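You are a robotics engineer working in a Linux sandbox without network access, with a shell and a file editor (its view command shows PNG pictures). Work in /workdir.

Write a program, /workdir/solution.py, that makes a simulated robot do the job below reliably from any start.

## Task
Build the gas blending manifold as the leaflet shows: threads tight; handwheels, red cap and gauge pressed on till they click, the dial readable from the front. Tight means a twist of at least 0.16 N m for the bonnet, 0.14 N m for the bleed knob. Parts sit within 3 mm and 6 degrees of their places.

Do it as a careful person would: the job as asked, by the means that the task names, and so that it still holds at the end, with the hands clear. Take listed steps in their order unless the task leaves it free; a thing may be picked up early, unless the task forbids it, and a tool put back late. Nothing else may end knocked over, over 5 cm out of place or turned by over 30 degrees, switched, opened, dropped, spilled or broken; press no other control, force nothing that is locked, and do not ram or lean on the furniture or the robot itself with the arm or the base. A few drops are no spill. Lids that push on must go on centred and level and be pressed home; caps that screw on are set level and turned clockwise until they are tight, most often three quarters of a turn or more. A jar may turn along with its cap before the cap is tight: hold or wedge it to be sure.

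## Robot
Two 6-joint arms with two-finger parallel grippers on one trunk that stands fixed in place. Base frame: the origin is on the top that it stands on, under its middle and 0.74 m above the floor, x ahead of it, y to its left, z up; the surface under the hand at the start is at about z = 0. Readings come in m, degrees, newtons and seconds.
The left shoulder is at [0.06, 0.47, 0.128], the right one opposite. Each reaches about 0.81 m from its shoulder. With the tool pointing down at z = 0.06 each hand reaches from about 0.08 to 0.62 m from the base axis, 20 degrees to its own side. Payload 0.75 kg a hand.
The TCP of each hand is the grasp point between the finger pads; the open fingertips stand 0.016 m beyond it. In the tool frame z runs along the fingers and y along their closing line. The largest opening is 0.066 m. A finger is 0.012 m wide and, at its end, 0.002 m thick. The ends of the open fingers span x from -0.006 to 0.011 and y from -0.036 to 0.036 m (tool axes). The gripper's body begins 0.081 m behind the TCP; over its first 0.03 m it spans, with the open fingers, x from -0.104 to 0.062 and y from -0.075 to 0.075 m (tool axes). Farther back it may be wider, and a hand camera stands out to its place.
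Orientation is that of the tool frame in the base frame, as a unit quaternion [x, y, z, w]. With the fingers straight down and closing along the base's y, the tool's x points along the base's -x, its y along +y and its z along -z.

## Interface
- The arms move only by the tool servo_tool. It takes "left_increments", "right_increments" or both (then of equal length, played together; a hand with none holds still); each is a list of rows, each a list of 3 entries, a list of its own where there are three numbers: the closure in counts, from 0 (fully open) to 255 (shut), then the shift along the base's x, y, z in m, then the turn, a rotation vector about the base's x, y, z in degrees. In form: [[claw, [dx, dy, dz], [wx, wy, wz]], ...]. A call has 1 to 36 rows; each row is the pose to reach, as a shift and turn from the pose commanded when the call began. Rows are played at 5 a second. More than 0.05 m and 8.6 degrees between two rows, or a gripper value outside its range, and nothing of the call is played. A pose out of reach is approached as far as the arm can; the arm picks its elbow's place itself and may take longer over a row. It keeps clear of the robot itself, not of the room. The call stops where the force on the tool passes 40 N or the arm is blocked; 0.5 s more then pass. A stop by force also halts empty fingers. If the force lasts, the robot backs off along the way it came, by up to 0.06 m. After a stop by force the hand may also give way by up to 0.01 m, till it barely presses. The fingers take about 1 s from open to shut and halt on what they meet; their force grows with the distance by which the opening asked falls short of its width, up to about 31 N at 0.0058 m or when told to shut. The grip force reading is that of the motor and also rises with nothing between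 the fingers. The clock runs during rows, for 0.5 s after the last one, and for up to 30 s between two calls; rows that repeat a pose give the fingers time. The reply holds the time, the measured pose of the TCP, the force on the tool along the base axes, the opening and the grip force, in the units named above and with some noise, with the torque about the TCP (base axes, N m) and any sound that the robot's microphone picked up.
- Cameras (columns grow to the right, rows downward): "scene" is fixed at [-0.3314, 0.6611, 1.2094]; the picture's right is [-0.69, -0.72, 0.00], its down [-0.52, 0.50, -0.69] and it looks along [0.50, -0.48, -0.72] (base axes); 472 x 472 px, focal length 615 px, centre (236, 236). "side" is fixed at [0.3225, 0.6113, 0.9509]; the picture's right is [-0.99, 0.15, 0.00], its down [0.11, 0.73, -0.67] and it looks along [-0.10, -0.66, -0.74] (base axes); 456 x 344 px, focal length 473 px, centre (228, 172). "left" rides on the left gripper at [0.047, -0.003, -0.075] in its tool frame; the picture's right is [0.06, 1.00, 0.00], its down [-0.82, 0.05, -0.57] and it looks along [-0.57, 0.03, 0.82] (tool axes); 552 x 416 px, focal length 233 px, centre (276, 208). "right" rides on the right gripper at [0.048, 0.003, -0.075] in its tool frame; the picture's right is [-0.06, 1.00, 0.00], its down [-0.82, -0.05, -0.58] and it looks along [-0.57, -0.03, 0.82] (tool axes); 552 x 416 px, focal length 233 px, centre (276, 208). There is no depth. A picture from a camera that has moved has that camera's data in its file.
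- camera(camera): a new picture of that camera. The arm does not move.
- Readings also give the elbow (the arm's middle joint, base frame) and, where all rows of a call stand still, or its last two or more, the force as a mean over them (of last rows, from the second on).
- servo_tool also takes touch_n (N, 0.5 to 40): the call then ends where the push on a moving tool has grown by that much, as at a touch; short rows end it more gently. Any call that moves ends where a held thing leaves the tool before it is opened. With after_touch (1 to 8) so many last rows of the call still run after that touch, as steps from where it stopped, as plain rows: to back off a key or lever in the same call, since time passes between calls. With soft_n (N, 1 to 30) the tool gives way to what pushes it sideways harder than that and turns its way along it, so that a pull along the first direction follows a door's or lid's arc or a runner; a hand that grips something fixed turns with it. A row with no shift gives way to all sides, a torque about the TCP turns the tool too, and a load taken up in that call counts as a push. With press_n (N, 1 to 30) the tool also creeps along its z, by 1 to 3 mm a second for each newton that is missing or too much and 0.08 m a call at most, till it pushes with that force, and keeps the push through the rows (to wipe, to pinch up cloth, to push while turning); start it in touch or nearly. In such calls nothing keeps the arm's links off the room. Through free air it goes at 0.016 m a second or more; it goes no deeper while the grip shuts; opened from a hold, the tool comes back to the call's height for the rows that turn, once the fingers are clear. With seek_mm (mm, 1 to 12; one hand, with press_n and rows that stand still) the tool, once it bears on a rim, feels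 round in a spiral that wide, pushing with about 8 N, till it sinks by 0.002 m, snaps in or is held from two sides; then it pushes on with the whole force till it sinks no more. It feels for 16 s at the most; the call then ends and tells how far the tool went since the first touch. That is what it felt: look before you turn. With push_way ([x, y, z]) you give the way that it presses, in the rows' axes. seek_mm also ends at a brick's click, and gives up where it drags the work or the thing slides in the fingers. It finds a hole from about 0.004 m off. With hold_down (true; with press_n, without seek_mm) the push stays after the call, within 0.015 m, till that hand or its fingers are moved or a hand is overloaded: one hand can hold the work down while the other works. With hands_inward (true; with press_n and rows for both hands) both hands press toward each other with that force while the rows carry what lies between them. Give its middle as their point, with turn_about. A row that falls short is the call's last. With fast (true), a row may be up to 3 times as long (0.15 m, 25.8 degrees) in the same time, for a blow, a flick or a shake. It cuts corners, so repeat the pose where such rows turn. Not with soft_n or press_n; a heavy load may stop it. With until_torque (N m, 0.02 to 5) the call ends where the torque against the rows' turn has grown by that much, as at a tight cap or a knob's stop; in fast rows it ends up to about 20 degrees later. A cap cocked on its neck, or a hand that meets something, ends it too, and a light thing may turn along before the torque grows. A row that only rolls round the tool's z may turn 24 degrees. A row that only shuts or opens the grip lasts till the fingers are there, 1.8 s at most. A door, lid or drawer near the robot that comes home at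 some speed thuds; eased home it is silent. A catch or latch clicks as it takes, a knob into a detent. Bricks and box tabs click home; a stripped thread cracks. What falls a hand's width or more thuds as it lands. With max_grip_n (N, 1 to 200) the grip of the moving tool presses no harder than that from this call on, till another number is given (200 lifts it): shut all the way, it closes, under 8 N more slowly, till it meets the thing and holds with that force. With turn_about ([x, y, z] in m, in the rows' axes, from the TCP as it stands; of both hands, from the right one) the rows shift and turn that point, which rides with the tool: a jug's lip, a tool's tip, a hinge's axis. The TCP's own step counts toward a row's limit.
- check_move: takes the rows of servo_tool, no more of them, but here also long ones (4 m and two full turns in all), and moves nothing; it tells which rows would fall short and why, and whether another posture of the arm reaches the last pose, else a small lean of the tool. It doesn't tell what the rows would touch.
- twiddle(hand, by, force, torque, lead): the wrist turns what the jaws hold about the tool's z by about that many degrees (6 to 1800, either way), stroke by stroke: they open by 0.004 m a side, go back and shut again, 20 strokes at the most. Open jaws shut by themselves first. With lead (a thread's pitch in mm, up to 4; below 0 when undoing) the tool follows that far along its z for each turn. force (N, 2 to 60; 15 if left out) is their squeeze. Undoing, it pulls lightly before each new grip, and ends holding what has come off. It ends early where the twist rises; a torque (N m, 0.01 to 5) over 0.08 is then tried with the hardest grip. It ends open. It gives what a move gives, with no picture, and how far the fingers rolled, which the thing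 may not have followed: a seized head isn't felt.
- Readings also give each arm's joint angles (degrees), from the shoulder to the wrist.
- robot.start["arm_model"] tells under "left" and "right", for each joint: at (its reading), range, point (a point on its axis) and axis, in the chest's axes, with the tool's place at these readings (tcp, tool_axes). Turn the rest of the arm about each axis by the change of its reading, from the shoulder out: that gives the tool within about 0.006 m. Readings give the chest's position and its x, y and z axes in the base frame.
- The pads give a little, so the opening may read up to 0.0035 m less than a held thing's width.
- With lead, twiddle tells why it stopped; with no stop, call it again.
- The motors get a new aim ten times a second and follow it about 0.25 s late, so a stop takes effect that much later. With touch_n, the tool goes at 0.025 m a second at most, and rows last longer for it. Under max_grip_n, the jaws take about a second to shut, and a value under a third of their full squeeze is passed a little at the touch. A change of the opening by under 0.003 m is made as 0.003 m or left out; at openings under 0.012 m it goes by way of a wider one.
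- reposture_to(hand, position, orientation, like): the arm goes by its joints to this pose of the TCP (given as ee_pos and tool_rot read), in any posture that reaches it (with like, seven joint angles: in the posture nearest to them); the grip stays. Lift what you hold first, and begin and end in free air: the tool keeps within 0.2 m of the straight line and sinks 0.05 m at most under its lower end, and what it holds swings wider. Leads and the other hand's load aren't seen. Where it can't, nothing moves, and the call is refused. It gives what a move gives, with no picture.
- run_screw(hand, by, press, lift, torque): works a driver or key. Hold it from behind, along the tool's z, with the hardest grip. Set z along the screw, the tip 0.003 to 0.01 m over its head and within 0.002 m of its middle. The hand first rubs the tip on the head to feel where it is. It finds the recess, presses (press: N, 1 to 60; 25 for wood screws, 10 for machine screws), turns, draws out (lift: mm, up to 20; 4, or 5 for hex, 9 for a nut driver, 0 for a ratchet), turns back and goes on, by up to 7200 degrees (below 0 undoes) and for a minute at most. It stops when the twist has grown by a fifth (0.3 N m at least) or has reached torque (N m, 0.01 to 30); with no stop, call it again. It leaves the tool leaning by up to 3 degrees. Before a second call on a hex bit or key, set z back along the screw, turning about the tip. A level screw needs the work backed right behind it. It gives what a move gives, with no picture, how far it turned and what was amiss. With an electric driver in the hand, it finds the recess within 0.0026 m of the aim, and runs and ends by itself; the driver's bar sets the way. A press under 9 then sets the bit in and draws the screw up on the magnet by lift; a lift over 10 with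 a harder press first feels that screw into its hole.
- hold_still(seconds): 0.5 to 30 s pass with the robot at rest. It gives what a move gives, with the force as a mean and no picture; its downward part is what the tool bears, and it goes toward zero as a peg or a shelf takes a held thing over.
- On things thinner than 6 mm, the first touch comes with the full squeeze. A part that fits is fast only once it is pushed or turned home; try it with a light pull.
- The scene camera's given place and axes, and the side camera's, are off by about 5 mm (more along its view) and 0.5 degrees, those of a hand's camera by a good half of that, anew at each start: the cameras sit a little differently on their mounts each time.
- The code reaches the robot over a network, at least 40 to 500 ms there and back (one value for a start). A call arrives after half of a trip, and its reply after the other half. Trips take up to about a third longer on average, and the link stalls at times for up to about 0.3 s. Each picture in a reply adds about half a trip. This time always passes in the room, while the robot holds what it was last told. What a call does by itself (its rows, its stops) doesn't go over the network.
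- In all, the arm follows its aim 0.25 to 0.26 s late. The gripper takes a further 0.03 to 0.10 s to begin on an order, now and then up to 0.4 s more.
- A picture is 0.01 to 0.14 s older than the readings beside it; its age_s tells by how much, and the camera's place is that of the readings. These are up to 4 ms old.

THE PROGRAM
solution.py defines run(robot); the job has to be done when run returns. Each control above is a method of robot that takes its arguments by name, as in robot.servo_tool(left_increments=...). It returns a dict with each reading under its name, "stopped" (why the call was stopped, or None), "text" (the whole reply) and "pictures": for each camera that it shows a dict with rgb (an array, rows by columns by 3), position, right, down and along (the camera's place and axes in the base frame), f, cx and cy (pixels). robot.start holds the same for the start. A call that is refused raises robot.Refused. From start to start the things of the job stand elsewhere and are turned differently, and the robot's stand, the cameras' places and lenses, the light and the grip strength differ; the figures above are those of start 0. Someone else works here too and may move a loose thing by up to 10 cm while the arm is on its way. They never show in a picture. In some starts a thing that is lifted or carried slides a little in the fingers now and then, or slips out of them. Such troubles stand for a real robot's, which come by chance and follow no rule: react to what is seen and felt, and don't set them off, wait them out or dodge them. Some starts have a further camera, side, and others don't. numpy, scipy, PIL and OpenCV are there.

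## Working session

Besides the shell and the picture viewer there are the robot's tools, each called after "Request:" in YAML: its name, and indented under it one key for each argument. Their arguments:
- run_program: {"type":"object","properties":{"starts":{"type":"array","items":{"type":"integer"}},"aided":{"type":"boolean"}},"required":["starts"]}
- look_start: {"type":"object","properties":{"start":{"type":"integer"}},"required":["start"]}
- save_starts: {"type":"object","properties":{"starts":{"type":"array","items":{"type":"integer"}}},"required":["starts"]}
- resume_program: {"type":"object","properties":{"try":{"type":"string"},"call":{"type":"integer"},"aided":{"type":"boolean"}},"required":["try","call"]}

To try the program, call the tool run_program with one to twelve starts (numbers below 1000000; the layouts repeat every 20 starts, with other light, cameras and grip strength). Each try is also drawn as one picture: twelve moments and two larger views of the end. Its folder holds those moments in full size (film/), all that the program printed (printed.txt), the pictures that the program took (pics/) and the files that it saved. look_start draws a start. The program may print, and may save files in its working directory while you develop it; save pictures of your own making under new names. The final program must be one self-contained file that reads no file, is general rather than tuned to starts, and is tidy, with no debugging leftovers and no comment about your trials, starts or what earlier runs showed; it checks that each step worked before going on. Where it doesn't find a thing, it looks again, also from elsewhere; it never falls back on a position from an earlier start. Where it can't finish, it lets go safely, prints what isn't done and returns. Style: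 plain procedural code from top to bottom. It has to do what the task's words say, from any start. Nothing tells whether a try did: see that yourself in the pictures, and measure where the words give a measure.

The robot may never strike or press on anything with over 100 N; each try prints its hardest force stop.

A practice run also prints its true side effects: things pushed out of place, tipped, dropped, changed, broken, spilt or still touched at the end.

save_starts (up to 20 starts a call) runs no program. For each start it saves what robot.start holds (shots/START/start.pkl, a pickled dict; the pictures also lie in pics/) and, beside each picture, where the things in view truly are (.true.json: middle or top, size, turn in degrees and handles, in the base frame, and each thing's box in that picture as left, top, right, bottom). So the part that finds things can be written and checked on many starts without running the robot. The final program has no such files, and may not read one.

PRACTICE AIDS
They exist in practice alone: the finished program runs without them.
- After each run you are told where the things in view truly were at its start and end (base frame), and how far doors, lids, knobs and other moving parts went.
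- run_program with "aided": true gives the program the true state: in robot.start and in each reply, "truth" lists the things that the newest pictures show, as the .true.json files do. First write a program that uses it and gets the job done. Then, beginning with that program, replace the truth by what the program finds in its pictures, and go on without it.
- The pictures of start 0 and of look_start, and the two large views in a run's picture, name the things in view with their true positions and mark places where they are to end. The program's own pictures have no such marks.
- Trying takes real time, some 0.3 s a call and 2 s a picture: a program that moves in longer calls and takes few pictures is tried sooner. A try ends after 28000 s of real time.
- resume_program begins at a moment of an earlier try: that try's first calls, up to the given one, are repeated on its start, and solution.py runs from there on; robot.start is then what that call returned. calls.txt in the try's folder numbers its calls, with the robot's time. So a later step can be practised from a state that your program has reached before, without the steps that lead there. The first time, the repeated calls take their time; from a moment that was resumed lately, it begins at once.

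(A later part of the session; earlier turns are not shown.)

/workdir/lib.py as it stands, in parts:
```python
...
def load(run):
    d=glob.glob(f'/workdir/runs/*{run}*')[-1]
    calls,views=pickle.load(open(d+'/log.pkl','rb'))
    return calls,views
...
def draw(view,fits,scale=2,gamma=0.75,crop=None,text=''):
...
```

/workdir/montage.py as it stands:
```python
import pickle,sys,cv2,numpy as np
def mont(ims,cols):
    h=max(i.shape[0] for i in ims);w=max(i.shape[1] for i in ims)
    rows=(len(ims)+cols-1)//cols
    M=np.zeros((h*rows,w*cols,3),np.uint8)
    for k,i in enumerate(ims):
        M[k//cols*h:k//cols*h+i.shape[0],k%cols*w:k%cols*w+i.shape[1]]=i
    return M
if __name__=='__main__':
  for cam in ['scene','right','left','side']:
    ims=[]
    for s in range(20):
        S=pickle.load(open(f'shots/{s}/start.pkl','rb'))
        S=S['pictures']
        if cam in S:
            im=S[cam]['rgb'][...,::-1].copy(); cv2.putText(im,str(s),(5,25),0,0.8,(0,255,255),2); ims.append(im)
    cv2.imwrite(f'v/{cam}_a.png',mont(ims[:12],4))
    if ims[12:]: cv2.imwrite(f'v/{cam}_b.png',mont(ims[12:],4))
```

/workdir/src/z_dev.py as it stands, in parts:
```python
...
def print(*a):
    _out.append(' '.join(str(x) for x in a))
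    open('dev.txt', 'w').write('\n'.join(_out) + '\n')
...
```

```bash
cd /workdir && cat src/c_models.py src/d_arm.py
```

```text
# ---------------------------------------------------------------- the shapes of the kit and the fingers

DARK, LIGHT, ANY = (-1 / 3,) * 3, (1 / 3,) * 3, (0, 0, 0)
COOL, BLUE, BRASS = (-0.8, 0, 1), (-1, -0.3, 1.3), (0.5, 0.5, -1)
GREEN, ORANGE, RED = (-1, 1, 0), (1, 0, -1), (1, -0.7, -0.3)

BODY_TOP, BOSS_TOP, NIPPLE_TOP, MAT_TOP = 47.0, 58.7, 65.0, 8.0
VALVES = {"air": 48.0, "oxygen": -15.0, "helium": -78.0}
WHEELS = {"air": "black wheel", "oxygen": "green wheel", "helium": "orange wheel"}
BLEED, OUTLET, GAUGE = 102.0, 143.0, -139.0


def lathe(profile, tint, weight=1.0, group=None, y=0.0):
    """A round solid or marking from (radius, height) pairs."""
    return loft([circle(0, y, z, r) for r, z in profile], tint, group, weight, spacing=1.0)


def box(x, y, low, high, tint):
    return loft([rectangle(-x, x, -y, y, low), rectangle(-x, x, -y, y, high)], tint, weight=0.5)


def label(valve, tint):
    return loft([rectangle(-42.9, -26.9, VALVES[valve] - 26, VALVES[valve] + 26, 11)], tint, spacing=1.5)


def block_shape():
    """The bare block: x points to its back and y from the gauge to the outlet."""
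    body = box(20.9, 160.7, 10.9, BODY_TOP, BLUE)
    body["weights"] *= (body["points"][:, 2] > BODY_TOP - 0.1) & (body["points"][:, 0] > -20.8)
    solids = [box(47.7, 167.3, 6.6, 10.9, COOL), body,
              label("air", DARK), label("oxygen", GREEN), label("helium", ORANGE)]
    for y, r in [(y, 9.9) for y in VALVES.values()] + [(BLEED, 4.9)]:
        solids.append(lathe([(r, BODY_TOP), (r, BOSS_TOP - 1), (r - 1, BOSS_TOP)], BRASS, y=y))
    for y in OUTLET, GAUGE:
        solids += [lathe([(8.5, BODY_TOP), (8.5, 52)], ANY, 0.2, y, y),
                   lathe([(4.6, 52), (4.6, NIPPLE_TOP - 1), (3.6, NIPPLE_TOP)], ANY, 0.2, y, y),
                   lathe([(1.8, NIPPLE_TOP + 0.05)], DARK, y=y)]
    return solids


def mat_shape(half_width):
    return [loft([rectangle(-114.9, 114.9, -half_width, half_width, MAT_TOP - 0.8)], COOL, weight=0.7)]


def wheel_shape(tint, hub):
    return [lathe([(16.3, 0), (19.7, 3.4), (19.7, 16.6), (16.3, 20)], tint, 0.3), lathe([(9, 20.05)], hub)]


SHAPES = {
    "seat": [lathe([(5.7, 0), (5.7, 18.5), (5.2, 19)], BRASS)],
    "stem": [lathe([(2.8, 0), (2.8, 5)], ANY, 0.3, 0), lathe([(6.9, 5), (6.9, 7.8)], ANY, 0.6, 0),
             lathe([(4.3, 7.8), (4.3, 32)], ANY, 0.6, 0)],
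    "packing": [lathe([(7, 0), (7.6, 0.6), (7.6, 3.9), (7, 4.5)], LIGHT, 0.6), lathe([(5, 4.55)], DARK, 0.6)],
    "bonnet": [lathe([(13.4, 0), (13.4, 30), (12.2, 32.8), (9.4, 34)], ANY, 0.5), lathe([(5.1, 34.05)], ANY)],
    "black wheel": wheel_shape(DARK, ANY),
    "green wheel": wheel_shape(GREEN, (1, -1, 0)),
    "orange wheel": wheel_shape(ORANGE, (-1, 0, 1)),
    "knob": [lathe([(7.1, 0), (7.1, 9.8)], BRASS, 1, 0), lathe([(11.8, 9.8), (11.8, 21.3)], BRASS, 1, 0)],
    "cap": [lathe([(8.4, 0), (8.4, 2)], RED, 1, 0), lathe([(7.7, 2), (7.6, 17), (7, 18)], RED, 1, 0)],
    "gauge": [lathe([(8, 0), (8, 24.8)], ANY, 0.3, 0), lathe([(24.7, 24.8), (24.7, 44.7)], DARK, 1, 0),
              lathe([(22, 44.75)], LIGHT)],
}

# Each mat: its half width, and its pockets as (kind of part, x, y, height of the part's foot).
MATS = {
    "valve mat": (84.8, [(kind, x, y, MAT_TOP + lift) for y in (-55, 0, 55)
                         for kind, x, lift in (("seat", -72, 0), ("stem", -14, 0), ("packing", 46, 9.2))]
                  + [("knob", 92, 35, MAT_TOP), ("cap", 92, -35, MAT_TOP)]),
    "manifold mat": (94.9, [("bonnet", -72, y, MAT_TOP) for y in (62, 0, -62)]
                     + [("orange wheel", -8, 62, MAT_TOP), ("black wheel", -8, 0, MAT_TOP),
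                        ("green wheel", -8, -62, MAT_TOP), ("gauge", 66, 0, MAT_TOP)]),
}

FINGER_TIP = np.array([(-1.3, 0, 16), (8.7, 0, 16), (8.7, 1, 16), (-1.3, 1, 16)])
FINGER_ROOT = np.array([(-23.7, 6.2, -45), (20.7, 6.2, -45), (20.7, 29, -45), (-23.7, 29, -45)])


def finger_pair(rings, opening, **options):
    rings = np.array(rings) + [0, opening / 2, 0]
    return [loft((rings * [1, side, 1])[:, ::side], **options) for side in (1, -1)]


def finger_shape(opening):
    """The ends of the fingers in the tool's axes."""
    solids = finger_pair([FINGER_TIP + 0.55 * (FINGER_ROOT - FINGER_TIP), FINGER_TIP], opening,
                         tint=DARK, group="fingers", spacing=0.8)
    return [dict(s, weights=s["weights"] * (s["points"][:, 2] > -16)) for s in solids]


def hand_screens(opening):
    """All of the hand that hides things from its camera, in the tool's axes."""
    return (finger_pair([FINGER_TIP + 1.3 * (FINGER_ROOT - FINGER_TIP), FINGER_TIP], opening, spacing=100)
            + finger_pair([rectangle(-26, 30, 5, 60, z) for z in (-70, -46)], opening, spacing=100))


# ---------------------------------------------------------------- the arm

SHOULDER = np.array([60.0, -470.0, 128.2])
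LINKS = [(2, (0, 0, 0)), (1, (60, 0, 300)), (1, (0, 0, 300)), (2, (0, 0, 0)), (1, (0, 0, 200)), (2, (0, 0, 0))]
PLAY = np.array([0.14, 0.6, 0.4, 0.04, 0.12, 0.2])
SAG = np.array([0.0, -0.2, 0.0, 0.0, -0.85, 0.0])
LENS = shift(47.5, 2.9, -74.65) @ turn(2, 93.45) @ turn(0, -35.12)


def forward(joints, with_slopes=False):
    """The right tool's pose at these joint angles, and how it changes with each of them."""
    pose, points, axes = shift(*SHOULDER), [], []
    for angle, (axis, link) in zip(joints, LINKS):
        points.append(pose[:3, 3])
        axes.append(pose[:3, axis])
        pose = pose @ turn(axis, angle) @ shift(*link)
    if not with_slopes:
        return pose
    return pose, np.c_[np.radians(np.cross(axes, pose[:3, 3] - points)), axes].T


def backward(pose, joints):
    """The joint angles for a pose that lie nearest to the given ones."""
    for _ in range(40):
        now, slopes = forward(joints, True)
        step = np.linalg.solve(slopes.T @ slopes + 1e-5 * np.eye(6), slopes.T @ gap(now, pose))
        joints = joints + step.clip(-15, 15)
        if np.abs(step).max() < 1e-4:
            return joints
    raise Trouble("a pose is out of reach")


def upright(x, y, z, yaw, lean=0.0):
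    """A tool pose that points down, or leans its tip towards the yaw's direction."""
    return shift(x, y, z) @ turn(2, yaw) @ turn(1, 180 - lean)


def tool_pose(rig):
    return forward(rig.joints + rig.offsets)


def take_reading(rig, reply):
    pose = shift(*1000 * np.array(reply["right_ee_pos"]))
    pose[:3, :3] = Rotation.from_quat(reply["right_tool_rot"]).as_matrix()
    rig.joints = backward(pose, np.delete(reply["right_joint angles"], 2))
    rig.opening = 1000 * reply["right_grip_width"]
    rig.reply = reply
    return reply


def play_rows(rig, aims, claws=None, **options):
    """Commands a series of joint angles, as steps from the command that stands."""
    start, rows = forward(rig.joints + rig.slack + SAG), []
    for aim, claw in zip(aims, claws or [rig.claw] * len(aims)):
        step = gap(start, forward(aim + SAG))
        rows.append([int(claw), (step[:3] / 1000).tolist(), step[3:].tolist()])
    return take_reading(rig, rig.robot.servo_tool(right_increments=rows, **options))


def route(rig, goals, stride, swing):
    """Joint readings along straight lines through the goals."""
    pose, joints, path = tool_pose(rig), rig.joints + rig.offsets, [rig.joints]
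    for goal in goals:
        way = gap(pose, goal)
        count = int(max(np.linalg.norm(way[:3]) / stride, np.linalg.norm(way[3:]) / swing)) + 1
        for share in np.arange(1, count + 1) / count:
            between = shift(*pose[:3, 3]) @ nudge(share * way) @ shift(*-pose[:3, 3]) @ pose
            joints = backward(between, joints)
            path.append(joints - rig.offsets)
        pose = goal


def lead(path):
    """Commands for a path that run ahead of each joint by its friction."""
    return path[1:] + PLAY * np.clip(np.diff(path, axis=0) / 0.01, -1, 1)


def move(rig, *goals, stride=30.0, relax=True, trust=1.0, **options):
    """Moves through the goals; relaxed, it leaves the joints unstrained, so that they do not creep.

    The share of the miss that trust gives is put down to the arm, and the next move makes up for it.
    """
    path = route(rig, goals, stride, 18.0 if "fast" in options else 6.5)
    aims = list(lead(path))
    aims += [aims[-1], aims[-1], path[-1]] * relax
    for first in range(0, len(aims), 36):
        some = aims[first:first + 36]
        reply = play_rows(rig, some, **options)
        rig.slack = some[-1] - rig.joints
        if reply["stopped"]:
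            rig.slack = -SAG
            if "until_torque" in options and "torque" in reply["stopped"]:
                return reply
            raise Trouble("the arm was stopped: " + reply["stopped"])
    rig.slack -= trust * (path[-1] - rig.joints)
    return reply


def set_claw(rig, opening, **options):
    """Eases the joints, then opens or shuts the fingers."""
    aim, before = rig.joints, rig.claw
    rig.claw = round(255 * (1 - min(opening, 66) / 66))
    reply = play_rows(rig, [aim] * 4, [before, before, rig.claw, rig.claw], **options)
    rig.slack = aim - rig.joints
    return reply


def lift(rig, height, **options):
    return move(rig, shift(0, 0, height) @ tool_pose(rig), **options)


def descend(rig, point, target, step=2.5):
    """Brings a point of the tool down to a target in short steps, each of which corrects the drift."""
    for _ in range(int((carry(tool_pose(rig), point) - target)[2] / step) + 3):
        way = target - carry(tool_pose(rig), point)
        if way[2] > -0.7:
            break
        way[2] = max(way[2], -step)
        move(rig, shift(*way) @ tool_pose(rig), relax=False, trust=0.5)
```

```bash
cd /workdir && cat src/e_look.py src/f_survey.py src/g_hand.py src/z_dev.py
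```

```text
# ---------------------------------------------------------------- looking

def look(rig):
    """A new picture of the hand's camera, with the camera's place as calibrated."""
    view = make_view(rig.robot.camera(camera="right")["pictures"]["right"])
    rig.joints = backward(view["read"] @ inv(LENS), rig.joints)
    view["joints"] = rig.joints
    view["camera"] = tool_pose(rig) @ rig.lens
    view["screens"] = moved(hand_screens(rig.opening), inv(rig.lens))
    return view


def best_fit(view, solids, guesses, *settings, **options):
    fits = [fit_outline(view, solids, guess, *settings, **options) for guess in guesses]
    return max(fits, key=lambda fit: fit["share"] * min(fit["length"], 150))


def calibrate_lens(rig, view):
    """Finds where the camera sits on the hand from the outline of the fingers."""
    solids, guess, steps = finger_shape(rig.opening), inv(LENS), np.arange(-9, 9.1, 1.5)
    moves = np.array([shift(x, y, z) for x in steps for y in steps for z in steps[::2]])
    scores = outline_scores(view, outline(view, solids, guess), moves, 2.0)
    fit = best_fit(view, solids, moves[np.argsort(-scores)[:3]] @ guess, (5, 5, 5, 0.3, 0.3, 0.3), (5, 3, 2))
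    if fit["share"] > 0.7:
        rig.lens = inv(fit["pose"])
        view["camera"] = tool_pose(rig) @ rig.lens
        view["screens"] = moved(hand_screens(rig.opening), fit["pose"])
    return fit["share"] > 0.7


def candidates(view, solids, middle, span, step, yaws, count):
    """The likeliest distinct poses, in the camera's axes, of a thing that stands round a pose."""
    seen = inv(view["camera"]) @ middle
    line = outline(view, solids, seen, whole=True)
    thin = np.flatnonzero(line["weights"] > 0)
    line = {key: values[thin[::len(thin) // 120 + 1]] for key, values in line.items()}
    steps = np.arange(-span, span + 0.1, step)
    places = np.array([(x, y, yaw) for x in steps for y in steps for yaw in yaws])
    poses = np.array([turn(2, yaw) for yaw in yaws] * len(steps) ** 2)
    poses[:, :2, 3] = places[:, :2]
    poses = seen @ poses
    blur = round(0.6 * step * view["f"] / np.linalg.norm(seen[:3, 3]), 1)
    scores, found = outline_scores(view, line, poses @ inv(seen), blur), []
    for _ in range(count):
        best = scores.argmax()
        found.append(poses[best])
        scores[np.abs(places - places[best]).max(1) < 2.5 * step] = -1
    return found


def thing_shape(rig, name):
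    """A mat or the block with the parts that are known to be on it."""
    solids = list(rig.bare[name])
    for part in rig.parts:
        if part.holder == name:
            solids += moved(SHAPES[part.kind], part.pose, group=id(part))
    return solids


def level(pose):
    return shift(pose[0, 3], pose[1, 3], 0) @ turn(2, heading(pose))


def calibrate_arm(rig):
    """Finds the errors of the joint readings, and the things' places, that agree with all sightings."""
    names = sorted({name for name, _, _ in rig.sightings})

    def places(values):
        return {name: shift(x, y, 0) @ turn(2, yaw) for name, (x, y, yaw) in zip(names, values[6:].reshape(-1, 3))}

    def misfit(values):
        poses = places(values)
        errors = [gap(forward(joints + values[:6]), poses[name] @ tool) / [1, 1, 1, 0.3, 0.3, 0.3]
                  for name, joints, tool in rig.sightings]
        return np.r_[np.ravel(errors), values[:6] / [1.5, 0.5, 0.5, 4, 2.5, 2.5]]

    guess = [(*rig.places[name][:2, 3], heading(rig.places[name])) for name in names]
    values = least_squares(misfit, np.r_[rig.offsets, np.ravel(guess)], loss="soft_l1", f_scale=2).x
    rig.offsets = values[:6]
    rig.places.update(places(values))


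def discover(rig, view, name, near, span):
    """Searches a picture for the block or a mat, and calibrates the arm on it."""
    solids = thing_shape(rig, name)
    marks = solids[2:8] if name == "block" else solids
    guesses = [inv(view["camera"]) @ near]
    if span:
        guesses = candidates(view, marks, near, span, 6.0, np.arange(-32, 33, 4), 5)
    fit = best_fit(view, solids, guesses, (15, 15, 15, 3, 3, 4), (10, 6, 4, 3), view["screens"])
    pose = view["camera"] @ fit["pose"]
    if fit["share"] < 0.55 or fit["length"] < 100 or pose[2, 2] < 0.985:
        return False
    rig.places[name] = level(pose)
    rig.sightings.append((name, view["joints"], inv(fit["pose"]) @ inv(rig.lens)))
    calibrate_arm(rig)
    return True


def locate(rig, view, name, focus, screens=()):
    """The pose of the block or a mat as this picture shows it round a point of it, or None."""
    guess = inv(view["camera"]) @ rig.places[name]
    for spread, reaches in ((2, 2, 1.5, 0.4, 0.4, 0.6), (6, 3, 2)), ((8, 8, 3, 0.6, 0.6, 3), (24, 12, 6, 3, 2)):
        fit = fit_outline(view, thing_shape(rig, name), guess, spread, reaches,
                          view["screens"] + list(screens), focus)
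        if fit["share"] > 0.5 and fit["length"] > 60:
            return view["camera"] @ fit["pose"]
    return None


# ---------------------------------------------------------------- getting ready

def new_rig(robot):
    """All that the program knows about the arm and the things."""
    rig = SimpleNamespace(robot=robot, offsets=np.zeros(6), slack=np.zeros(6), lens=LENS, claw=0,
                          places={}, sightings=[], parts=[], bare={"block": block_shape()})
    for name, (half_width, pockets) in MATS.items():
        rig.bare[name] = mat_shape(half_width)
        rig.parts += [SimpleNamespace(kind=kind, holder=name, pose=shift(x, y, z)) for kind, x, y, z in pockets]
    take_reading(rig, robot.start)
    return rig


def park_left_arm(rig):
    """Takes the left hand out of the right arm's way."""
    way = np.array([0.35, 0.47, 0.3]) - rig.reply["left_ee_pos"]
    if way[1] > 0.1:
        count = int(np.linalg.norm(way) / 0.04) + 1
        rig.robot.servo_tool(left_increments=[[0, (way * (i + 1) / count).tolist(), [0, 0, 0]] for i in range(count)])


def survey(rig):
    """Finds the block and the mats, and calibrates the camera and the arm on the way."""
    park_left_arm(rig)
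    lens_known = False
    spots = [(320, -250), (280, -150), (280, -350), (350, -200), (250, -250)]
    for x, y in spots:
        move(rig, upright(x, y, 250, 0))
        view = look(rig)
        lens_known = lens_known or calibrate_lens(rig, view)
        if lens_known and discover(rig, view, "block", shift(x, y, 0), 130):
            break
    else:
        raise Trouble("the block was not found")
    block = rig.places["block"]
    for y, yaw, lean in (60, 0, 20), (-60, 0, 0), (0, 50, 10):
        move(rig, block @ upright(10, y, 150, yaw, lean))
        discover(rig, look(rig), "block", rig.places["block"], 0)
    for name, side, yaw, lean in ("valve mat", 1, 50, 15), ("manifold mat", -1, 0, 0):
        for x, y in (0, 280), (0, 220), (-60, 280), (60, 280), (0, 340):
            middle = shift(block[0, 3] + x, block[1, 3] + side * y, 0)
            move(rig, middle @ upright(0, 0, 200, yaw, lean))
            if discover(rig, look(rig), name, middle, 90):
                break
        else:
            raise Trouble(f"the {name} was not found")


# ---------------------------------------------------------------- taking and placing parts

# For each kind of part: the width and the height at which the fingers' ends grip it, and the tool's lean.
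GRIPS = {"seat": (11.4, 14.0, 25), "stem": (8.6, 16.0, 25), "packing": (15.2, 0.5, 25), "bonnet": (26.8, 18.0, 0),
         "black wheel": (38.0, 6.0, 0), "green wheel": (38.0, 6.0, 0), "orange wheel": (38.0, 6.0, 0),
         "knob": (23.6, 15.0, 25), "cap": (15.4, 9.0, 25), "gauge": (49.4, 30.0, 0)}


def grip_pose(kind, yaw, lean=None):
    """The tool's pose in the axes of the part that it grips."""
    _, height, usual = GRIPS[kind]
    lean = usual if lean is None else lean
    return upright(0, 0, height, yaw, lean) @ shift(-1.0 if kind in ("bonnet", "knob") and not lean else -3.7, 0, -16)


def sight(rig, name, focus):
    """A new picture, and the pose of the block or a mat in it."""
    view = look(rig)
    held = [part for part in rig.parts if part.holder == "hand"]
    screens = [s for part in held for s in moved(SHAPES[part.kind], inv(rig.lens) @ part.pose, margin=1.5)]
    pose = locate(rig, view, name, focus, screens)
    if pose is None:
        raise Trouble(f"the {name} is not where it was")
    return view, pose


def fit_part(view, kind, pose, spread, reaches=(4, 2, 2)):
    """Fits a part's outline, starting from a pose in the base frame."""
    fit = fit_outline(view, SHAPES[kind], inv(view["camera"]) @ pose, spread, reaches, view["screens"],
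                      (0, 0, GRIPS[kind][1]))
    return view["camera"] @ fit["pose"], fit["share"]


# ================================================================ dev harness
import pickle, time
np.set_printoptions(precision=2, suppress=True, linewidth=200)
DEV = SimpleNamespace(calls=[], views=[], n=0, t0=time.time(), fits=[])
_print = print
_out = []
def print(*a):
    _out.append(' '.join(str(x) for x in a))
    open('dev.txt', 'w').write('\n'.join(_out) + '\n')
class Logged:
    def __init__(s, r): s.r = r; s.start = r.start; s.Refused = r.Refused
    def __getattr__(s, name):
        def call(**k):
            o = getattr(s.r, name)(**k); DEV.n += 1
            DEV.calls.append((name, k, {a: b for a, b in o.items() if a != 'pictures'}))
            return o
        return call
_look, _fit = look, fit_outline
def look(rig):
    v = _look(rig); v['n'] = DEV.n; v['fits'] = []; v['opening'] = rig.opening; v['lens'] = rig.lens; DEV.views.append(v); return v
def fit_outline(view, *a, **k):
    f = _fit(view, *a, **k)
    if 'fits' in view: view['fits'].append(dict(pose=f['pose'], share=f['share'], length=f['length'], hit=f['hit'].astype(np.float16), line=dict(points=f['line']['points'].astype(np.float32))))
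    return f
def dump():
    keep = ('rgb', 'read', 'f', 'centre', 'joints', 'camera', 'n', 'fits', 'opening', 'lens')
    pickle.dump((DEV.calls, [{k: v[k] for k in keep} for v in DEV.views]), open('log.pkl', 'wb'))
def checkpoint(rig, name):
    d = {k: v for k, v in vars(rig).items() if k not in ('robot', 'bare', 'reply')}
    pickle.dump(d, open(f'cp_{name}.pkl', 'wb')); print('checkpoint', name, 'call', DEV.n + getattr(DEV, 'base', 0))
def extra(reply):
    return ' | '.join(l for l in reply['text'].split('\n') if not l.startswith(('t:', 'left', 'right_', 'chest', 'right joints')))
def state(rig, tag=''):
    r = rig.reply
    print(f"[{DEV.n}] t={r['t']} {tag} pos", tool_pose(rig)[:3, 3], 'F', r.get('right_mean force', r['right_contact_force']), 'M', r['right_moment'], 'w', round(rig.opening, 1), r['right_gripper_force'], extra(r))
def run(robot):
    try:
        main(Logged(robot))
    except Exception:
        import traceback; print(traceback.format_exc())
    finally:
        dump(); _print(_out[-1][-150:] if _out else '', 'real time', round(time.time() - DEV.t0))
def resume(robot, path):
    rig = new_rig(robot)
    d = pickle.load(open(path, 'rb')); vars(rig).update(d); take_reading(rig, robot.start)
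    return rig
```

```bash
cd /workdir && cat xlib.py; echo ------; cat x7.py; echo -----; cat x8.py; echo ----; cat lib.py; echo ---; cat x3.py
```

```text
def pick(rig, part, yaw=0):
    name = part.holder; width, height, lean = GRIPS[part.kind]
    spot = rig.places[name] @ part.pose
    if lean: yaw = np.degrees(np.arctan2(*(spot[:2, 3] - SHOULDER[:2])[::-1])) - heading(spot)
    grip = grip_pose(part.kind, yaw)
    rig.claw = round(255 * (1 - min(66, width + 18) / 66))
    move(rig, shift(0, 0, 110) @ spot @ grip, shift(0, 0, 40) @ spot @ grip)
    view, W = sight(rig, name, part.pose[:3, 3])
    pose, share = fit_part(view, part.kind, W @ part.pose, (1, 1, 0.1, 0.5, 0.5, 0.1))
    print('pick', part.kind, 'view', len(DEV.views) - 1, 'share', round(share, 2), 'off', gap(W @ part.pose, pose), 'mat', gap(rig.places[name], W))
    move(rig, shift(0, 0, 9) @ W @ part.pose @ grip, stride=10, relax=False)
    view, W = sight(rig, name, part.pose[:3, 3])
    descend(rig, inv(grip)[:3, 3], (W @ part.pose)[:3, 3])
    set_claw(rig, 0); state(rig, 'closed')
    view, W = sight(rig, name, part.pose[:3, 3])
    pose, share = fit_part(view, part.kind, W @ part.pose, (1, 1, 0.3, 2, 2, 0.1))
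    print('   gripped view', len(DEV.views) - 1, 'share', round(share, 2), 'off', gap(W @ part.pose, pose))
    part.holder, part.pose = 'hand', inv(tool_pose(rig)) @ pose @ turn(2, yaw)
    print('   in hand vs nominal', gap(np.eye(4), grip_pose(part.kind, 0) @ part.pose))
    move(rig, shift(0, 0, 15) @ tool_pose(rig), shift(0, 0, 125) @ tool_pose(rig), stride=12); state(rig, 'lifted')

def hover(rig, part, y, mouth, yaw):
    B = rig.places['block']
    target = shift(0, y, mouth) @ turn(2, yaw)
    move(rig, B @ shift(0, y, 130) @ turn(2, yaw) @ inv(part.pose), B @ shift(0, 0, 25) @ target @ inv(part.pose))
    view, W = sight(rig, 'block', target[:3, 3])
    move(rig, W @ shift(0, 0, 12) @ target @ inv(part.pose), stride=5, relax=False)
    view, W = sight(rig, 'block', target[:3, 3])
    pose, share = fit_part(view, part.kind, tool_pose(rig) @ part.pose, (0.7, 0.7, 1.5, 2, 2, 0.1))
    print('   refit view', len(DEV.views) - 1, round(share, 2), gap(np.eye(4), inv(part.pose) @ inv(tool_pose(rig)) @ pose), 'tilt', gap(W @ target, tool_pose(rig) @ part.pose)[3:])
    return W

def where(rig, part, y, tag):
    view, W = sight(rig, 'block', (0, y, 60))
    start = tool_pose(rig) @ part.pose if part.holder == 'hand' else W @ part.pose
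    pose, share = fit_part(view, part.kind, start, (0.7, 0.7, 3, 2, 2, 0.1), (8, 4, 2))
    print('  ', tag, 'view', len(DEV.views) - 1, round(share, 2), gap(shift(0, y, 0), inv(W) @ pose), 'block', gap(rig.places['block'], W))
    return W

def screw(rig, part, W, y, foot, middle, half, pitch=1.6):
    width = GRIPS[part.kind][0]; total = 0
    P = lambda: (inv(W) @ tool_pose(rig) @ inv(grip_pose(part.kind, 0, 0)))[:3, 3] - [0, y, 0]
    yaw_now = lambda: middle + wrap(heading(inv(W) @ tool_pose(rig)) - 180 - middle)
    for stroke in range(20):
        if rig.claw == 255:
            q = rig.joints[5]; by = yaw_now() - (middle - half)
            r = move(rig, *[shift(0, 0, -k / 2) @ tool_pose(rig) @ turn(2, by * k / 2) for k in (1, 2)], relax=False, trust=0, until_torque=0.15)
            total += rig.joints[5] - q
            print(f'turned {total:.1f}', P(), r['right_contact_force'], r['right_moment'], extra(r))
            if r['stopped']:
                for i in range(12):
                    q = rig.joints[5]; aim = rig.joints + rig.slack + [0, 0, 0, 0, 0, 1.2]
                    r = play_rows(rig, [aim]); rig.slack = aim - rig.joints; total += rig.joints[5] - q
                    print(f'   tighten {total:.1f}', P(), r['right_contact_force'], r['right_moment'], extra(r))
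                    if r['right_moment'][2] > 0.27: return total
            set_claw(rig, width + 14)
        a = yaw_now()
        move(rig, *[W @ shift(0, y, foot - pitch * total / 360) @ grip_pose(part.kind, a + (middle + half - a) * k / 2, 0) for k in (1, 2)], fast=True)
        print('   back', P())
        set_claw(rig, 0); print('   shut', P(), rig.opening)

def press(rig, part, W, y, most=36):
    P = lambda: gap(shift(0, y, 0), inv(W) @ tool_pose(rig) @ part.pose)
    q0 = rig.joints; J = forward(q0 + rig.offsets, True)[1][:3]
    K = np.radians([43, 285, 227, 10, 37, 10])
    tau = np.degrees(J.T) @ [0, 0, -1e-3]
    for n in range(8, most + 1, 4):
        aim = q0 + tau * n / K
        r = play_rows(rig, [aim] * 3); rig.slack = aim - rig.joints
        print('   push', n, P(), r.get('right_mean force'), r['right_moment'], rig.slack, round(rig.opening, 1), extra(r))
        if 'heard' in r['text'] or r['stopped']: break

def feel_down(rig, part, W, y, low):
    P = lambda: (inv(W) @ tool_pose(rig) @ part.pose)[:3, 3] - [0, y, 0]
    for i in range(14):
        z = P()[2]
        r = move(rig, shift(*(carry(W, (0, y, z - 2.5)) - carry(tool_pose(rig), part.pose[:3, 3]))) @ tool_pose(rig), relax=False, trust=0.3)
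        print('   down', P(), r['right_contact_force'], extra(r))
        if z - P()[2] < 0.8 and r['right_contact_force'][2] > 7 or P()[2] < low: break

def truth(rig, word):
    r = rig.robot.camera(camera='right')
    return [{k: v for k, v in t.items() if k not in ('box', 'size')} for t in r.get('truth', []) if word in str(t)]
------
def main(robot):
    rig = new_rig(robot)
    survey(rig)
    checkpoint(rig, 'survey')
    part = next(p for p in rig.parts if p.kind == 'knob'); y = BLEED
    pick(rig, part)
    W = hover(rig, part, y, 58.5, 30)
    descend(rig, part.pose[:3, 3], carry(W, (0, y, 60)))
    feel_down(rig, part, W, y, 46)
    where(rig, part, y, 'set')
    z = (inv(W) @ tool_pose(rig) @ part.pose)[2, 3]
    set_claw(rig, 40); part.holder, part.pose = 'block', shift(0, y, z)
    lift(rig, 50); W = where(rig, part, y, 'released')
    move(rig, W @ shift(0, y, z + 50) @ grip_pose('knob', 90, 0)); W = where(rig, part, y, 'upright')
    move(rig, W @ shift(0, y, z + 6) @ grip_pose('knob', 90, 0), stride=15); W = where(rig, part, y, 'low')
    screw(rig, part, W, y, z, 90, 45, 1.2)
    set_claw(rig, 36); lift(rig, 50); where(rig, part, y, 'tight'); lift(rig, 30)
    checkpoint(rig, 'knob')
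    for kind, y, yaw in ('cap', OUTLET, 20), ('gauge', GAUGE, 90):
        part = next(p for p in rig.parts if p.kind == kind)
        pick(rig, part, yaw)
        W = hover(rig, part, y, 65, yaw)
        descend(rig, part.pose[:3, 3], carry(W, (0, y, 66.5)))
        feel_down(rig, part, W, y, 46)
        where(rig, part, y, 'set')
        press(rig, part, W, y)
        where(rig, part, y, 'pressed')
        z = (inv(W) @ tool_pose(rig) @ part.pose)[2, 3]
        set_claw(rig, GRIPS[kind][0] + 16); part.holder, part.pose = 'block', shift(0, y, z)
        lift(rig, 40); where(rig, part, y, 'released'); lift(rig, 40)
-----
def main(robot):
    rig = resume(robot, '/workdir/runs/018_start4/cp_knob.pkl')
    part = next(p for p in rig.parts if p.kind == 'knob'); y = BLEED; z = 51.4; part.pose[2, 3] = z
    B = rig.places['block']
    move(rig, B @ shift(0, y, z + 50) @ grip_pose('knob', 90, 0)); W = where(rig, part, y, 'upright')
    print(truth(rig, 'knob'))
    move(rig, W @ shift(0, y, z + 6) @ grip_pose('knob', 90, 0), stride=15); W = where(rig, part, y, 'low')
    P = lambda: (inv(W) @ tool_pose(rig) @ inv(grip_pose(part.kind, 0, 0)))[:3, 3] - [0, y, 0]
    for k in range(8):
        move(rig, W @ shift(0, y, z - 1) @ grip_pose('knob', 170, 0), fast=True)
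        set_claw(rig, 0); print('shut', P(), rig.opening, truth(rig, 'knob'))
        for j in range(3):
            r = move(rig, shift(0, 0, -0.7) @ tool_pose(rig) @ turn(2, 70), relax=False, trust=0, until_torque=0.15)
            print('  turned', rig.joints[5], P(), r['right_contact_force'], r['right_moment'], extra(r), truth(rig, 'knob'))
            if r['stopped']: return
        set_claw(rig, 38); z -= 0.4
        move(rig, W @ shift(0, y, z - 1) @ grip_pose('knob', 70, 0), fast=True)
----
import glob,pickle,sys
for f in sorted(glob.glob('/workdir/src/[a-y]_*.py')): exec(compile(open(f).read(),f,'exec'))
from montage import mont
np.set_printoptions(precision=2,suppress=True,linewidth=180)
def load(run):
    d=glob.glob(f'/workdir/runs/*{run}*')[-1]
    calls,views=pickle.load(open(d+'/log.pkl','rb'))
    return calls,views
def revive(v):
    v['smooth']=cv2.GaussianBlur(v['rgb'].astype(np.float32),(0,0),0.7);v['screens']=moved(hand_screens(v['opening']),inv(v['lens']));return v
def draw(view,fits,scale=2,gamma=0.75,crop=None,text=''):
    im=(255*(view['rgb'][...,::-1]/255.)**gamma).astype(np.uint8)
    im=cv2.resize(im,None,fx=scale,fy=scale,interpolation=cv2.INTER_CUBIC)
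    for f in fits:
        l=f['line'] if 'line' in f else f
        hit=f.get('hit',np.ones(len(l['points'])))
        for p,h in zip(pixels(view,l['points']),hit):
            cv2.circle(im,tuple(np.round(((p+.5)*scale-.5)*8).astype(int).tolist()),4 if scale<3 else 7,(0,255,0) if h>0.4 else (255,0,255),-1,cv2.LINE_AA,3)
    if crop is not None:
        c=((np.array(crop[:2])+.5)*scale).astype(int); r=int(crop[2]*scale)
        im=cv2.copyMakeBorder(im,r,r,r,r,cv2.BORDER_CONSTANT); c=np.clip(c,0,[im.shape[1]-2*r,im.shape[0]-2*r]); im=im[c[1]:c[1]+2*r,c[0]:c[0]+2*r]
    im=im[::-1,::-1].copy(); cv2.putText(im,text,(4,16),0,0.5,(0,255,255),1,cv2.LINE_AA)
    return im
def show(run,idx,cols=4,scale=4,r=55,fits=True,at=(3.7,0,22),out='v/a.png',gamma=0.75):
    calls,views=load(run); ims=[]
    for i in idx:
        v=views[i]; c=pixels(v,carry(inv(v['lens']),at))
        ims.append(draw(v,v['fits'] if fits else [],scale,gamma,crop=(*c,r),text=f"{i} n{v['n']}"))
    cv2.imwrite(out,mont(ims,cols))
---
def line_up(rig, name, target, held, tol=0.4, tries=5, refit=None):
    for attempt in range(tries):
        view, W = sight(rig, name, target[:3, 3])
        if refit:
            pose, share = fit_part(view, refit.kind, tool_pose(rig) @ refit.pose, (0.7, 0.7, 1.5, 2, 2, 0.1))
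            print('   refit', round(share, 2), gap(np.eye(4), inv(refit.pose) @ inv(tool_pose(rig)) @ pose))
            held = inv(tool_pose(rig)) @ pose
        now = tool_pose(rig) @ held
        want = W @ target
        err = want[:3, 3] - now[:3, 3]
        tilt = np.degrees(np.cross(now[:3, 2], want[:3, 2]))
        print('   line_up', attempt, 'view', len(DEV.views) - 1, 'share', round(view['fits'][0]['share'], 2), 'err', err, 'tilt', tilt[:2])
        if attempt and np.linalg.norm(err[:2]) < tol and abs(err[2]) < 1 or attempt == tries - 1:
            return W, held
        if attempt: tilt *= 0
        land(rig, shift(*want[:3, 3]) @ nudge(np.r_[0, 0, 0, tilt]) @ shift(*-now[:3, 3]) @ tool_pose(rig))

def pick(rig, part):
    name = part.holder; width, height, lean = GRIPS[part.kind]
    spot = rig.places[name] @ part.pose
    yaw = np.degrees(np.arctan2(*(spot[:2, 3] - SHOULDER[:2])[::-1])) - heading(spot) if lean else 0
    grip = grip_pose(part.kind, yaw)
    rig.claw = round(255 * (1 - min(66, width + 18) / 66))
    move(rig, shift(0, 0, 110) @ spot @ grip, shift(0, 0, 40) @ spot @ grip)
    view, W = sight(rig, name, part.pose[:3, 3])
    pose, share = fit_part(view, part.kind, W @ part.pose, (1, 1, 0.1, 0.5, 0.5, 0.1))
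    print('pick', part.kind, 'share', round(share, 2), 'off', gap(W @ part.pose, pose), 'mat', gap(rig.places[name], W))
    move(rig, shift(0, 0, 8) @ W @ part.pose @ grip)
    W, _ = line_up(rig, name, part.pose, inv(grip), tol=0.7, tries=4)
    state(rig, 'before close')
    set_claw(rig, 0); state(rig, 'closed')
    view, W = sight(rig, name, part.pose[:3, 3])
    pose, share = fit_part(view, part.kind, W @ part.pose, (1, 1, 0.3, 2, 2, 0.1))
    print('   gripped view', len(DEV.views) - 1, 'share', round(share, 2), 'off', gap(W @ part.pose, pose))
    part.holder, part.pose = 'hand', inv(tool_pose(rig)) @ pose @ turn(2, yaw)
    print('   in hand vs nominal', gap(np.eye(4), grip_pose(part.kind, 0) @ part.pose))
    move(rig, shift(0, 0, 15) @ tool_pose(rig), shift(0, 0, 110) @ tool_pose(rig), stride=12); state(rig, 'lifted')

def put(rig, part, y, mouth, rest):
    B = rig.places['block']; width, height, lean = GRIPS[part.kind]
    yaw = 30 if lean else 0
    target = shift(0, y, mouth + 4) @ turn(2, yaw)
    move(rig, B @ shift(0, y, 125) @ turn(2, yaw) @ inv(part.pose), B @ shift(0, 0, 10) @ target @ inv(part.pose))
    W, part.pose = line_up(rig, 'block', target, part.pose, refit=part)
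    z = lambda: (inv(W) @ tool_pose(rig) @ part.pose)[:3, 3] - [0, y, 0]
    lift(rig, -(z()[2] - mouth + 3), stride=2.5, relax=False, touching=True); state(rig, f'entered {z()}')
    lift(rig, -(z()[2] - rest + 1.0), stride=2.5, relax=False, touching=True); state(rig, f'down {z()}')
    view, W2 = sight(rig, 'block', (0, y, 60))
    pose, share = fit_part(view, part.kind, tool_pose(rig) @ part.pose, (0.7, 0.7, 1.5, 2, 2, 0.1))
    print('   down view', len(DEV.views) - 1, round(share, 2), gap(shift(0, y, 0) @ turn(2, yaw), inv(W2) @ pose))
    set_claw(rig, width + 18); state(rig, 'opened')
    part.holder, part.pose = 'block', shift(0, y, rest)
    lift(rig, 30, stride=8)
    view, W2 = sight(rig, 'block', (0, y, 60))
    pose, share = fit_part(view, part.kind, W2 @ part.pose, (0.5, 0.5, 3, 2, 2, 0.1), (8, 4, 2))
    print('   released view', len(DEV.views) - 1, round(share, 2), gap(shift(0, y, 0), inv(W2) @ pose), 'block', gap(B, W2))
    lift(rig, 50)

def main(robot):
    rig = new_rig(robot)
    survey(rig)
    print(rig.reply.keys(), rig.reply['pictures'].keys())
    checkpoint(rig, 'survey')
    for kind, mouth, rest in ('seat', BOSS_TOP, 48), ('stem', 67, 62), ('packing', 94, 69.8):
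        for y in list(VALVES.values())[:2]:
            part = next(p for p in rig.parts if p.kind == kind and p.holder in MATS)
            pick(rig, part)
            put(rig, part, y, mouth, rest)
        checkpoint(rig, kind)
```

View /workdir/start0/pics/000_scene.png

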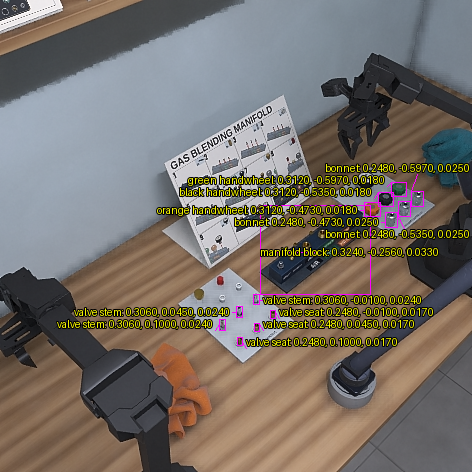

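View /workdir/start0/pics/000_right.png

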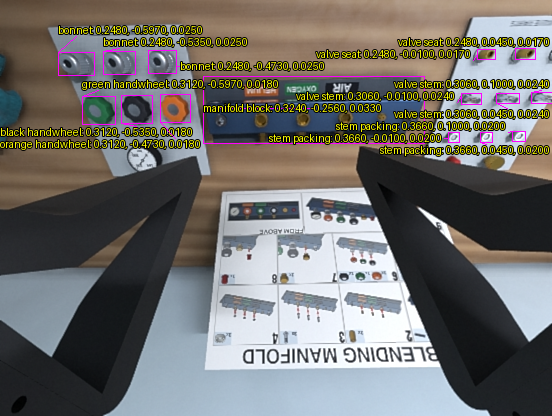

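```bash
cd /workdir && ls runs v && cat runs/018_start4/dev.txt | cut -c1-220 | tail -60; python - <<'E'
import json
d=json.load(open('/workdir/shots/0/pics/000_scene.true.json')) if __import__('os').path.exists('/workdir/shots/0/pics/000_scene.true.json') else None
print(d)
E
ls shots/0 shots/0/*
```

```text
runs:
002_start0
003_start0
004_start0
005_start1
005_start10
005_start13
005_start2
005_start5
005_start9
006_start1
006_start2
007_start1
007_start2
007_start7
008_start7
009_start7
010_start1
010_start2
011_start1
012_start1
013_start1
014_start1
015_start1
016_start1
017_start1
018_start3
018_start4
019_start4

v:
a.png
b.png
c.png
k1.png
k2.png
left_a.png
left_b.png
right_a.png
right_b.png
scene_a.png
scene_b.png
side_a.png
side_b.png
turned 539.3 [-3.02 -0.91 51.94] [-1.0, -1.0, -0.2] [0.3, 0.16, 0.01] 
   back [-1.22 -0.31 52.89]
   shut [-0.85  0.08 53.01] 23.2
turned 629.4 [-2.39  0.05 52.67] [-1.5, -2.1, 0.6] [0.12, -0.04, 0.09] 
   back [-0.04  0.56 53.01]
   shut [-0.49  0.12 53.2 ] 23.2
turned 719.0 [-2.47  0.06 52.89] [-3.4, -3.8, -0.4] [0.18, -0.09, 0.03] 
   back [ 0.92 -0.08 50.77]
   shut [ 0.39 -1.02 51.14] 23.2
turned 808.3 [-3.54 -1.14 50.65] [-3.3, -2.5, 1.2] [0.19, 0.22, 0.02] 
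   back [-0.06 -1.19 51.37]
   shut [ 0.18 -0.85 51.48] 23.2
turned 898.6 [-3.41 -1.   51.18] [-2.0, -0.1, 3.5] [-0.09, 0.19, 0.06] 
   back [ 0.09  0.65 51.58]
   shut [-0.6  -0.34 51.26] 23.2
turned 987.5 [-2.91 -0.27 51.26] [0.6, 0.7, 1.0] [0.02, 0.13, 0.09] 
   back [ 0.18  0.77 50.49]
   shut [-0.61 -0.01 50.37] 23.2
turned 1076.7 [-2.41 -0.12 50.08] [0.8, 1.4, 0.9] [-0.01, 0.17, 0.05] 
   back [-0.21 -1.35 51.17]
   shut [ 0.2  -1.07 51.37] 23.2
turned 1167.0 [-3.55 -1.18 51.17] [-3.1, -3.5, 1.3] [0.17, 0.09, 0.02] 
   back [-0.62  0.07 49.79]
   shut [-0.73 -0.13 49.99] 23.2
turned 1256.5 [-2.82 -0.1  49.78] [-3.2, -4.2, -0.3] [0.26, -0.03, 0.06] 
   back [ 0.61  0.35 50.16]
   shut [-0.66 -0.45 50.54] 23.2
turned 1346.4 [-3.17 -0.69 50.04] [-1.0, -1.0, 1.3] [0.29, 0.14, 0.01] 
   back [ 0.48 -0.65 49.68]
   shut [ 0.03 -0.81 49.78] 23.2
turned 1436.8 [-3.34 -0.95 49.56] [-2.7, -2.3, 1.7] [0.07, 0.12, 0.07] 
   back [-0.32  1.48 50.2 ]
   shut [-1.16  0.53 49.98] 23.2
turned 1526.2 [-1.89  0.6  49.69] [0.7, 2.4, 2.2] [0.06, 0.11, 0.06] 
   back [-0.64 -1.12 47.98]
   shut [-0.18 -0.77 48.17] 23.2
turned 1616.2 [-3.28 -0.63 47.57] [-2.7, -2.2, 0.0] [0.06, 0.02, 0.1] 
   back [ 0.53 -0.49 49.07]
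   shut [ 0.17 -0.75 49.58] 23.2
turned 1706.0 [-3.71 -1.1  48.88] [-5.5, -4.9, 0.1] [0.26, -0.08, 0.08] 
   back [ 0.01  0.43 48.88]
   shut [-0.47 -0.46 48.66] 23.2
   tight view 15 0.77 [ 0.11 -0.   51.39  0.66  0.2   0.  ] block [-1.24 -0.47 -0.76  0.2  -0.37  0.24]
checkpoint knob call 125
pick cap view 16 share 0.7 off [ 0.06  0.04 -0.    0.04 -0.04  0.  ] mat [-0.75  0.44 -0.15  0.05 -0.17 -0.09]
[134] t=299.5 closed pos [406.58  11.63  32.86] F [-4.74, -5.71, -0.12] M [0.12, -0.13, 0.03] w 12.6 30.4 
Traceback (most recent call last):
  File "solution.py", line 708, in run
    main(Logged(robot))
    ~~~~^^^^^^^^^^^^^^^
  File "solution.py", line 816, in main
    pick(rig, part, yaw)
    ~~~~^^^^^^^^^^^^^^^^
  File "solution.py", line 731, in pick
    view, W = sight(rig, name, part.pose[:3, 3])
              ~~~~~^^^^^^^^^^^^^^^^^^^^^^^^^^^^^
  File "solution.py", line 660, in sight
    raise Trouble(f"the {name} is not where it was")
<run_path>.Trouble: the valve mat is not where it was

{'time_s': 0.0, 'things': [{'name': 'manifold block', 'centre': [0.324, -0.256, 0.033], 'size': [0.336, 0.096, 0.065], 'yaw': -90.0, 'tilt': 0, 'foot_top_z': [0.0, 0.065], 'box': [260, 205, 370, 294]}, {'name': 'valve seat', 'centre': [0.248, 0.1, 0.017], 'size': [0.012, 0.012, 0.019], 'yaw': -90.0, 'tilt': 0, 'foot_top_z': [0.008, 0.027], 'box': [237, 337, 242, 345]}, {'name': 'valve stem', 'centre': [0.306, 0.1, 0.024], 'size': [0.014, 0.014, 0.033], 'yaw': -90.0, 'tilt': 0, 'foot_top_z': [0.008, 0.041], 'box': [219, 319, 225, 330]}, {'name': 'stem packing', 'centre': [0.366, 0.1, 0.02], 'size': [0.015, 0.015, 0.005], 'yaw': -90.0, 'tilt': 0, 'foot_top_z': [0.017, 0.022]}, {'name': 'valve seat', 'centre': [0.248, 0.045, 0.017], 'size': [0.012, 0.012, 0.019], 'yaw': -90.0, 'tilt':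 0, 'foot_top_z': [0.008, 0.027], 'box': [254, 323, 259, 331]}, {'name': 'valve stem', 'centre': [0.306, 0.045, 0.024], 'size': [0.014, 0.014, 0.033], 'yaw': -90.0, 'tilt': 0, 'foot_top_z': [0.008, 0.041], 'box': [236, 306, 242, 317]}, {'name': 'stem packing', 'centre': [0.366, 0.045, 0.02], 'size': [0.015, 0.015, 0.005], 'yaw': -90.0, 'tilt': 0, 'foot_top_z': [0.017, 0.022]}, {'name': 'valve seat', 'centre': [0.248, -0.01, 0.017], 'size': [0.012, 0.012, 0.019], 'yaw': -90.0, 'tilt': 0, 'foot_top_z': [0.008, 0.027], 'box': [270, 310, 275, 318]}, {'name': 'valve stem', 'centre': [0.306, -0.01, 0.024], 'size': [0.014, 0.014, 0.033], 'yaw': -90.0, 'tilt': 0, 'foot_top_z': [0.008, 0.041], 'box': [253, 294, 259, 304]}, {'name': 'stem packing', 'centre': [0.366, -0.01, 0.02], 'size': [0.015, 0.015, 0.005], 'yaw': -90.0, 'tilt': 0, 'foot_top_z': [0.017, 0.022]}, {'name': 'bonnet', 'centre': [0.248, -0.473, 0.025], 'size': [0.026, 0.026, 0.034], 'yaw': -90.0, 'tilt': 0, 'foot_top_z': [0.008, 0.042], 'box': [385, 212, 397, 227]}, {'name': 'black handwheel', 'centre': [0.312, -0.535, 0.018], 'size': [0.04, 0.04, 0.02], 'yaw': -90.0, 'tilt': 0, 'foot_top_z': [0.008, 0.028], 'box': [378, 192, 393, 206]}, {'name': 'bonnet', 'centre': [0.248, -0.535, 0.025], 'size': [0.026, 0.026, 0.034], 'yaw': -90.0, 'tilt': 0, 'foot_top_z': [0.008, 0.042], 'box': [398, 201, 410, 216]}, {'name': 'green handwheel', 'centre': [0.312, -0.597, 0.018], 'size': [0.04, 0.04, 0.02], 'yaw': -90.0, 'tilt': 0, 'foot_top_z': [0.008, 0.028], 'box': [391, 182, 406, 196]}, {'name': 'bonnet', 'centre': [0.248, -0.597, 0.025], 'size': [0.026, 0.026, 0.034], 'yaw': -90.0, 'tilt': 0, 'foot_top_z': [0.008, 0.042], 'box': [411, 191, 423, 206]}, {'name': 'orange handwheel', 'centre': [0.312, -0.473, 0.018], 'size': [0.04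, 0.04, 0.02], 'yaw': -90.0, 'tilt': 0, 'foot_top_z': [0.008, 0.028], 'box': [364, 202, 380, 216]}]}
shots/0/start.pkl

shots/0:
pics
start.pkl

shots/0/pics:
000_left.json
000_left.png
000_left.true.json
000_right.json
000_right.png
000_right.true.json
000_scene.json
000_scene.png
000_scene.true.json
000_side.json
000_side.png
000_side.true.json
```

```bash
cd /workdir && cat montage.py && python - <<'E'
from lib import *
calls,views=load('018_start4')
print(len(views))
ims=[draw(views[i],views[i]['fits'][:2],2,text=str(i)) for i in (4,5,16,17)]
cv2.imwrite('v/a.png',mont(ims,2))
E
```

```text
import pickle,sys,cv2,numpy as np
def mont(ims,cols):
    h=max(i.shape[0] for i in ims);w=max(i.shape[1] for i in ims)
    rows=(len(ims)+cols-1)//cols
    M=np.zeros((h*rows,w*cols,3),np.uint8)
    for k,i in enumerate(ims):
        M[k//cols*h:k//cols*h+i.shape[0],k%cols*w:k%cols*w+i.shape[1]]=i
    return M
if __name__=='__main__':
  for cam in ['scene','right','left','side']:
    ims=[]
    for s in range(20):
        S=pickle.load(open(f'shots/{s}/start.pkl','rb'))
        S=S['pictures']
        if cam in S:
            im=S[cam]['rgb'][...,::-1].copy(); cv2.putText(im,str(s),(5,25),0,0.8,(0,255,255),2); ims.append(im)
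    cv2.imwrite(f'v/{cam}_a.png',mont(ims[:12],4))
    if ims[12:]: cv2.imwrite(f'v/{cam}_b.png',mont(ims[12:],4))
19
```

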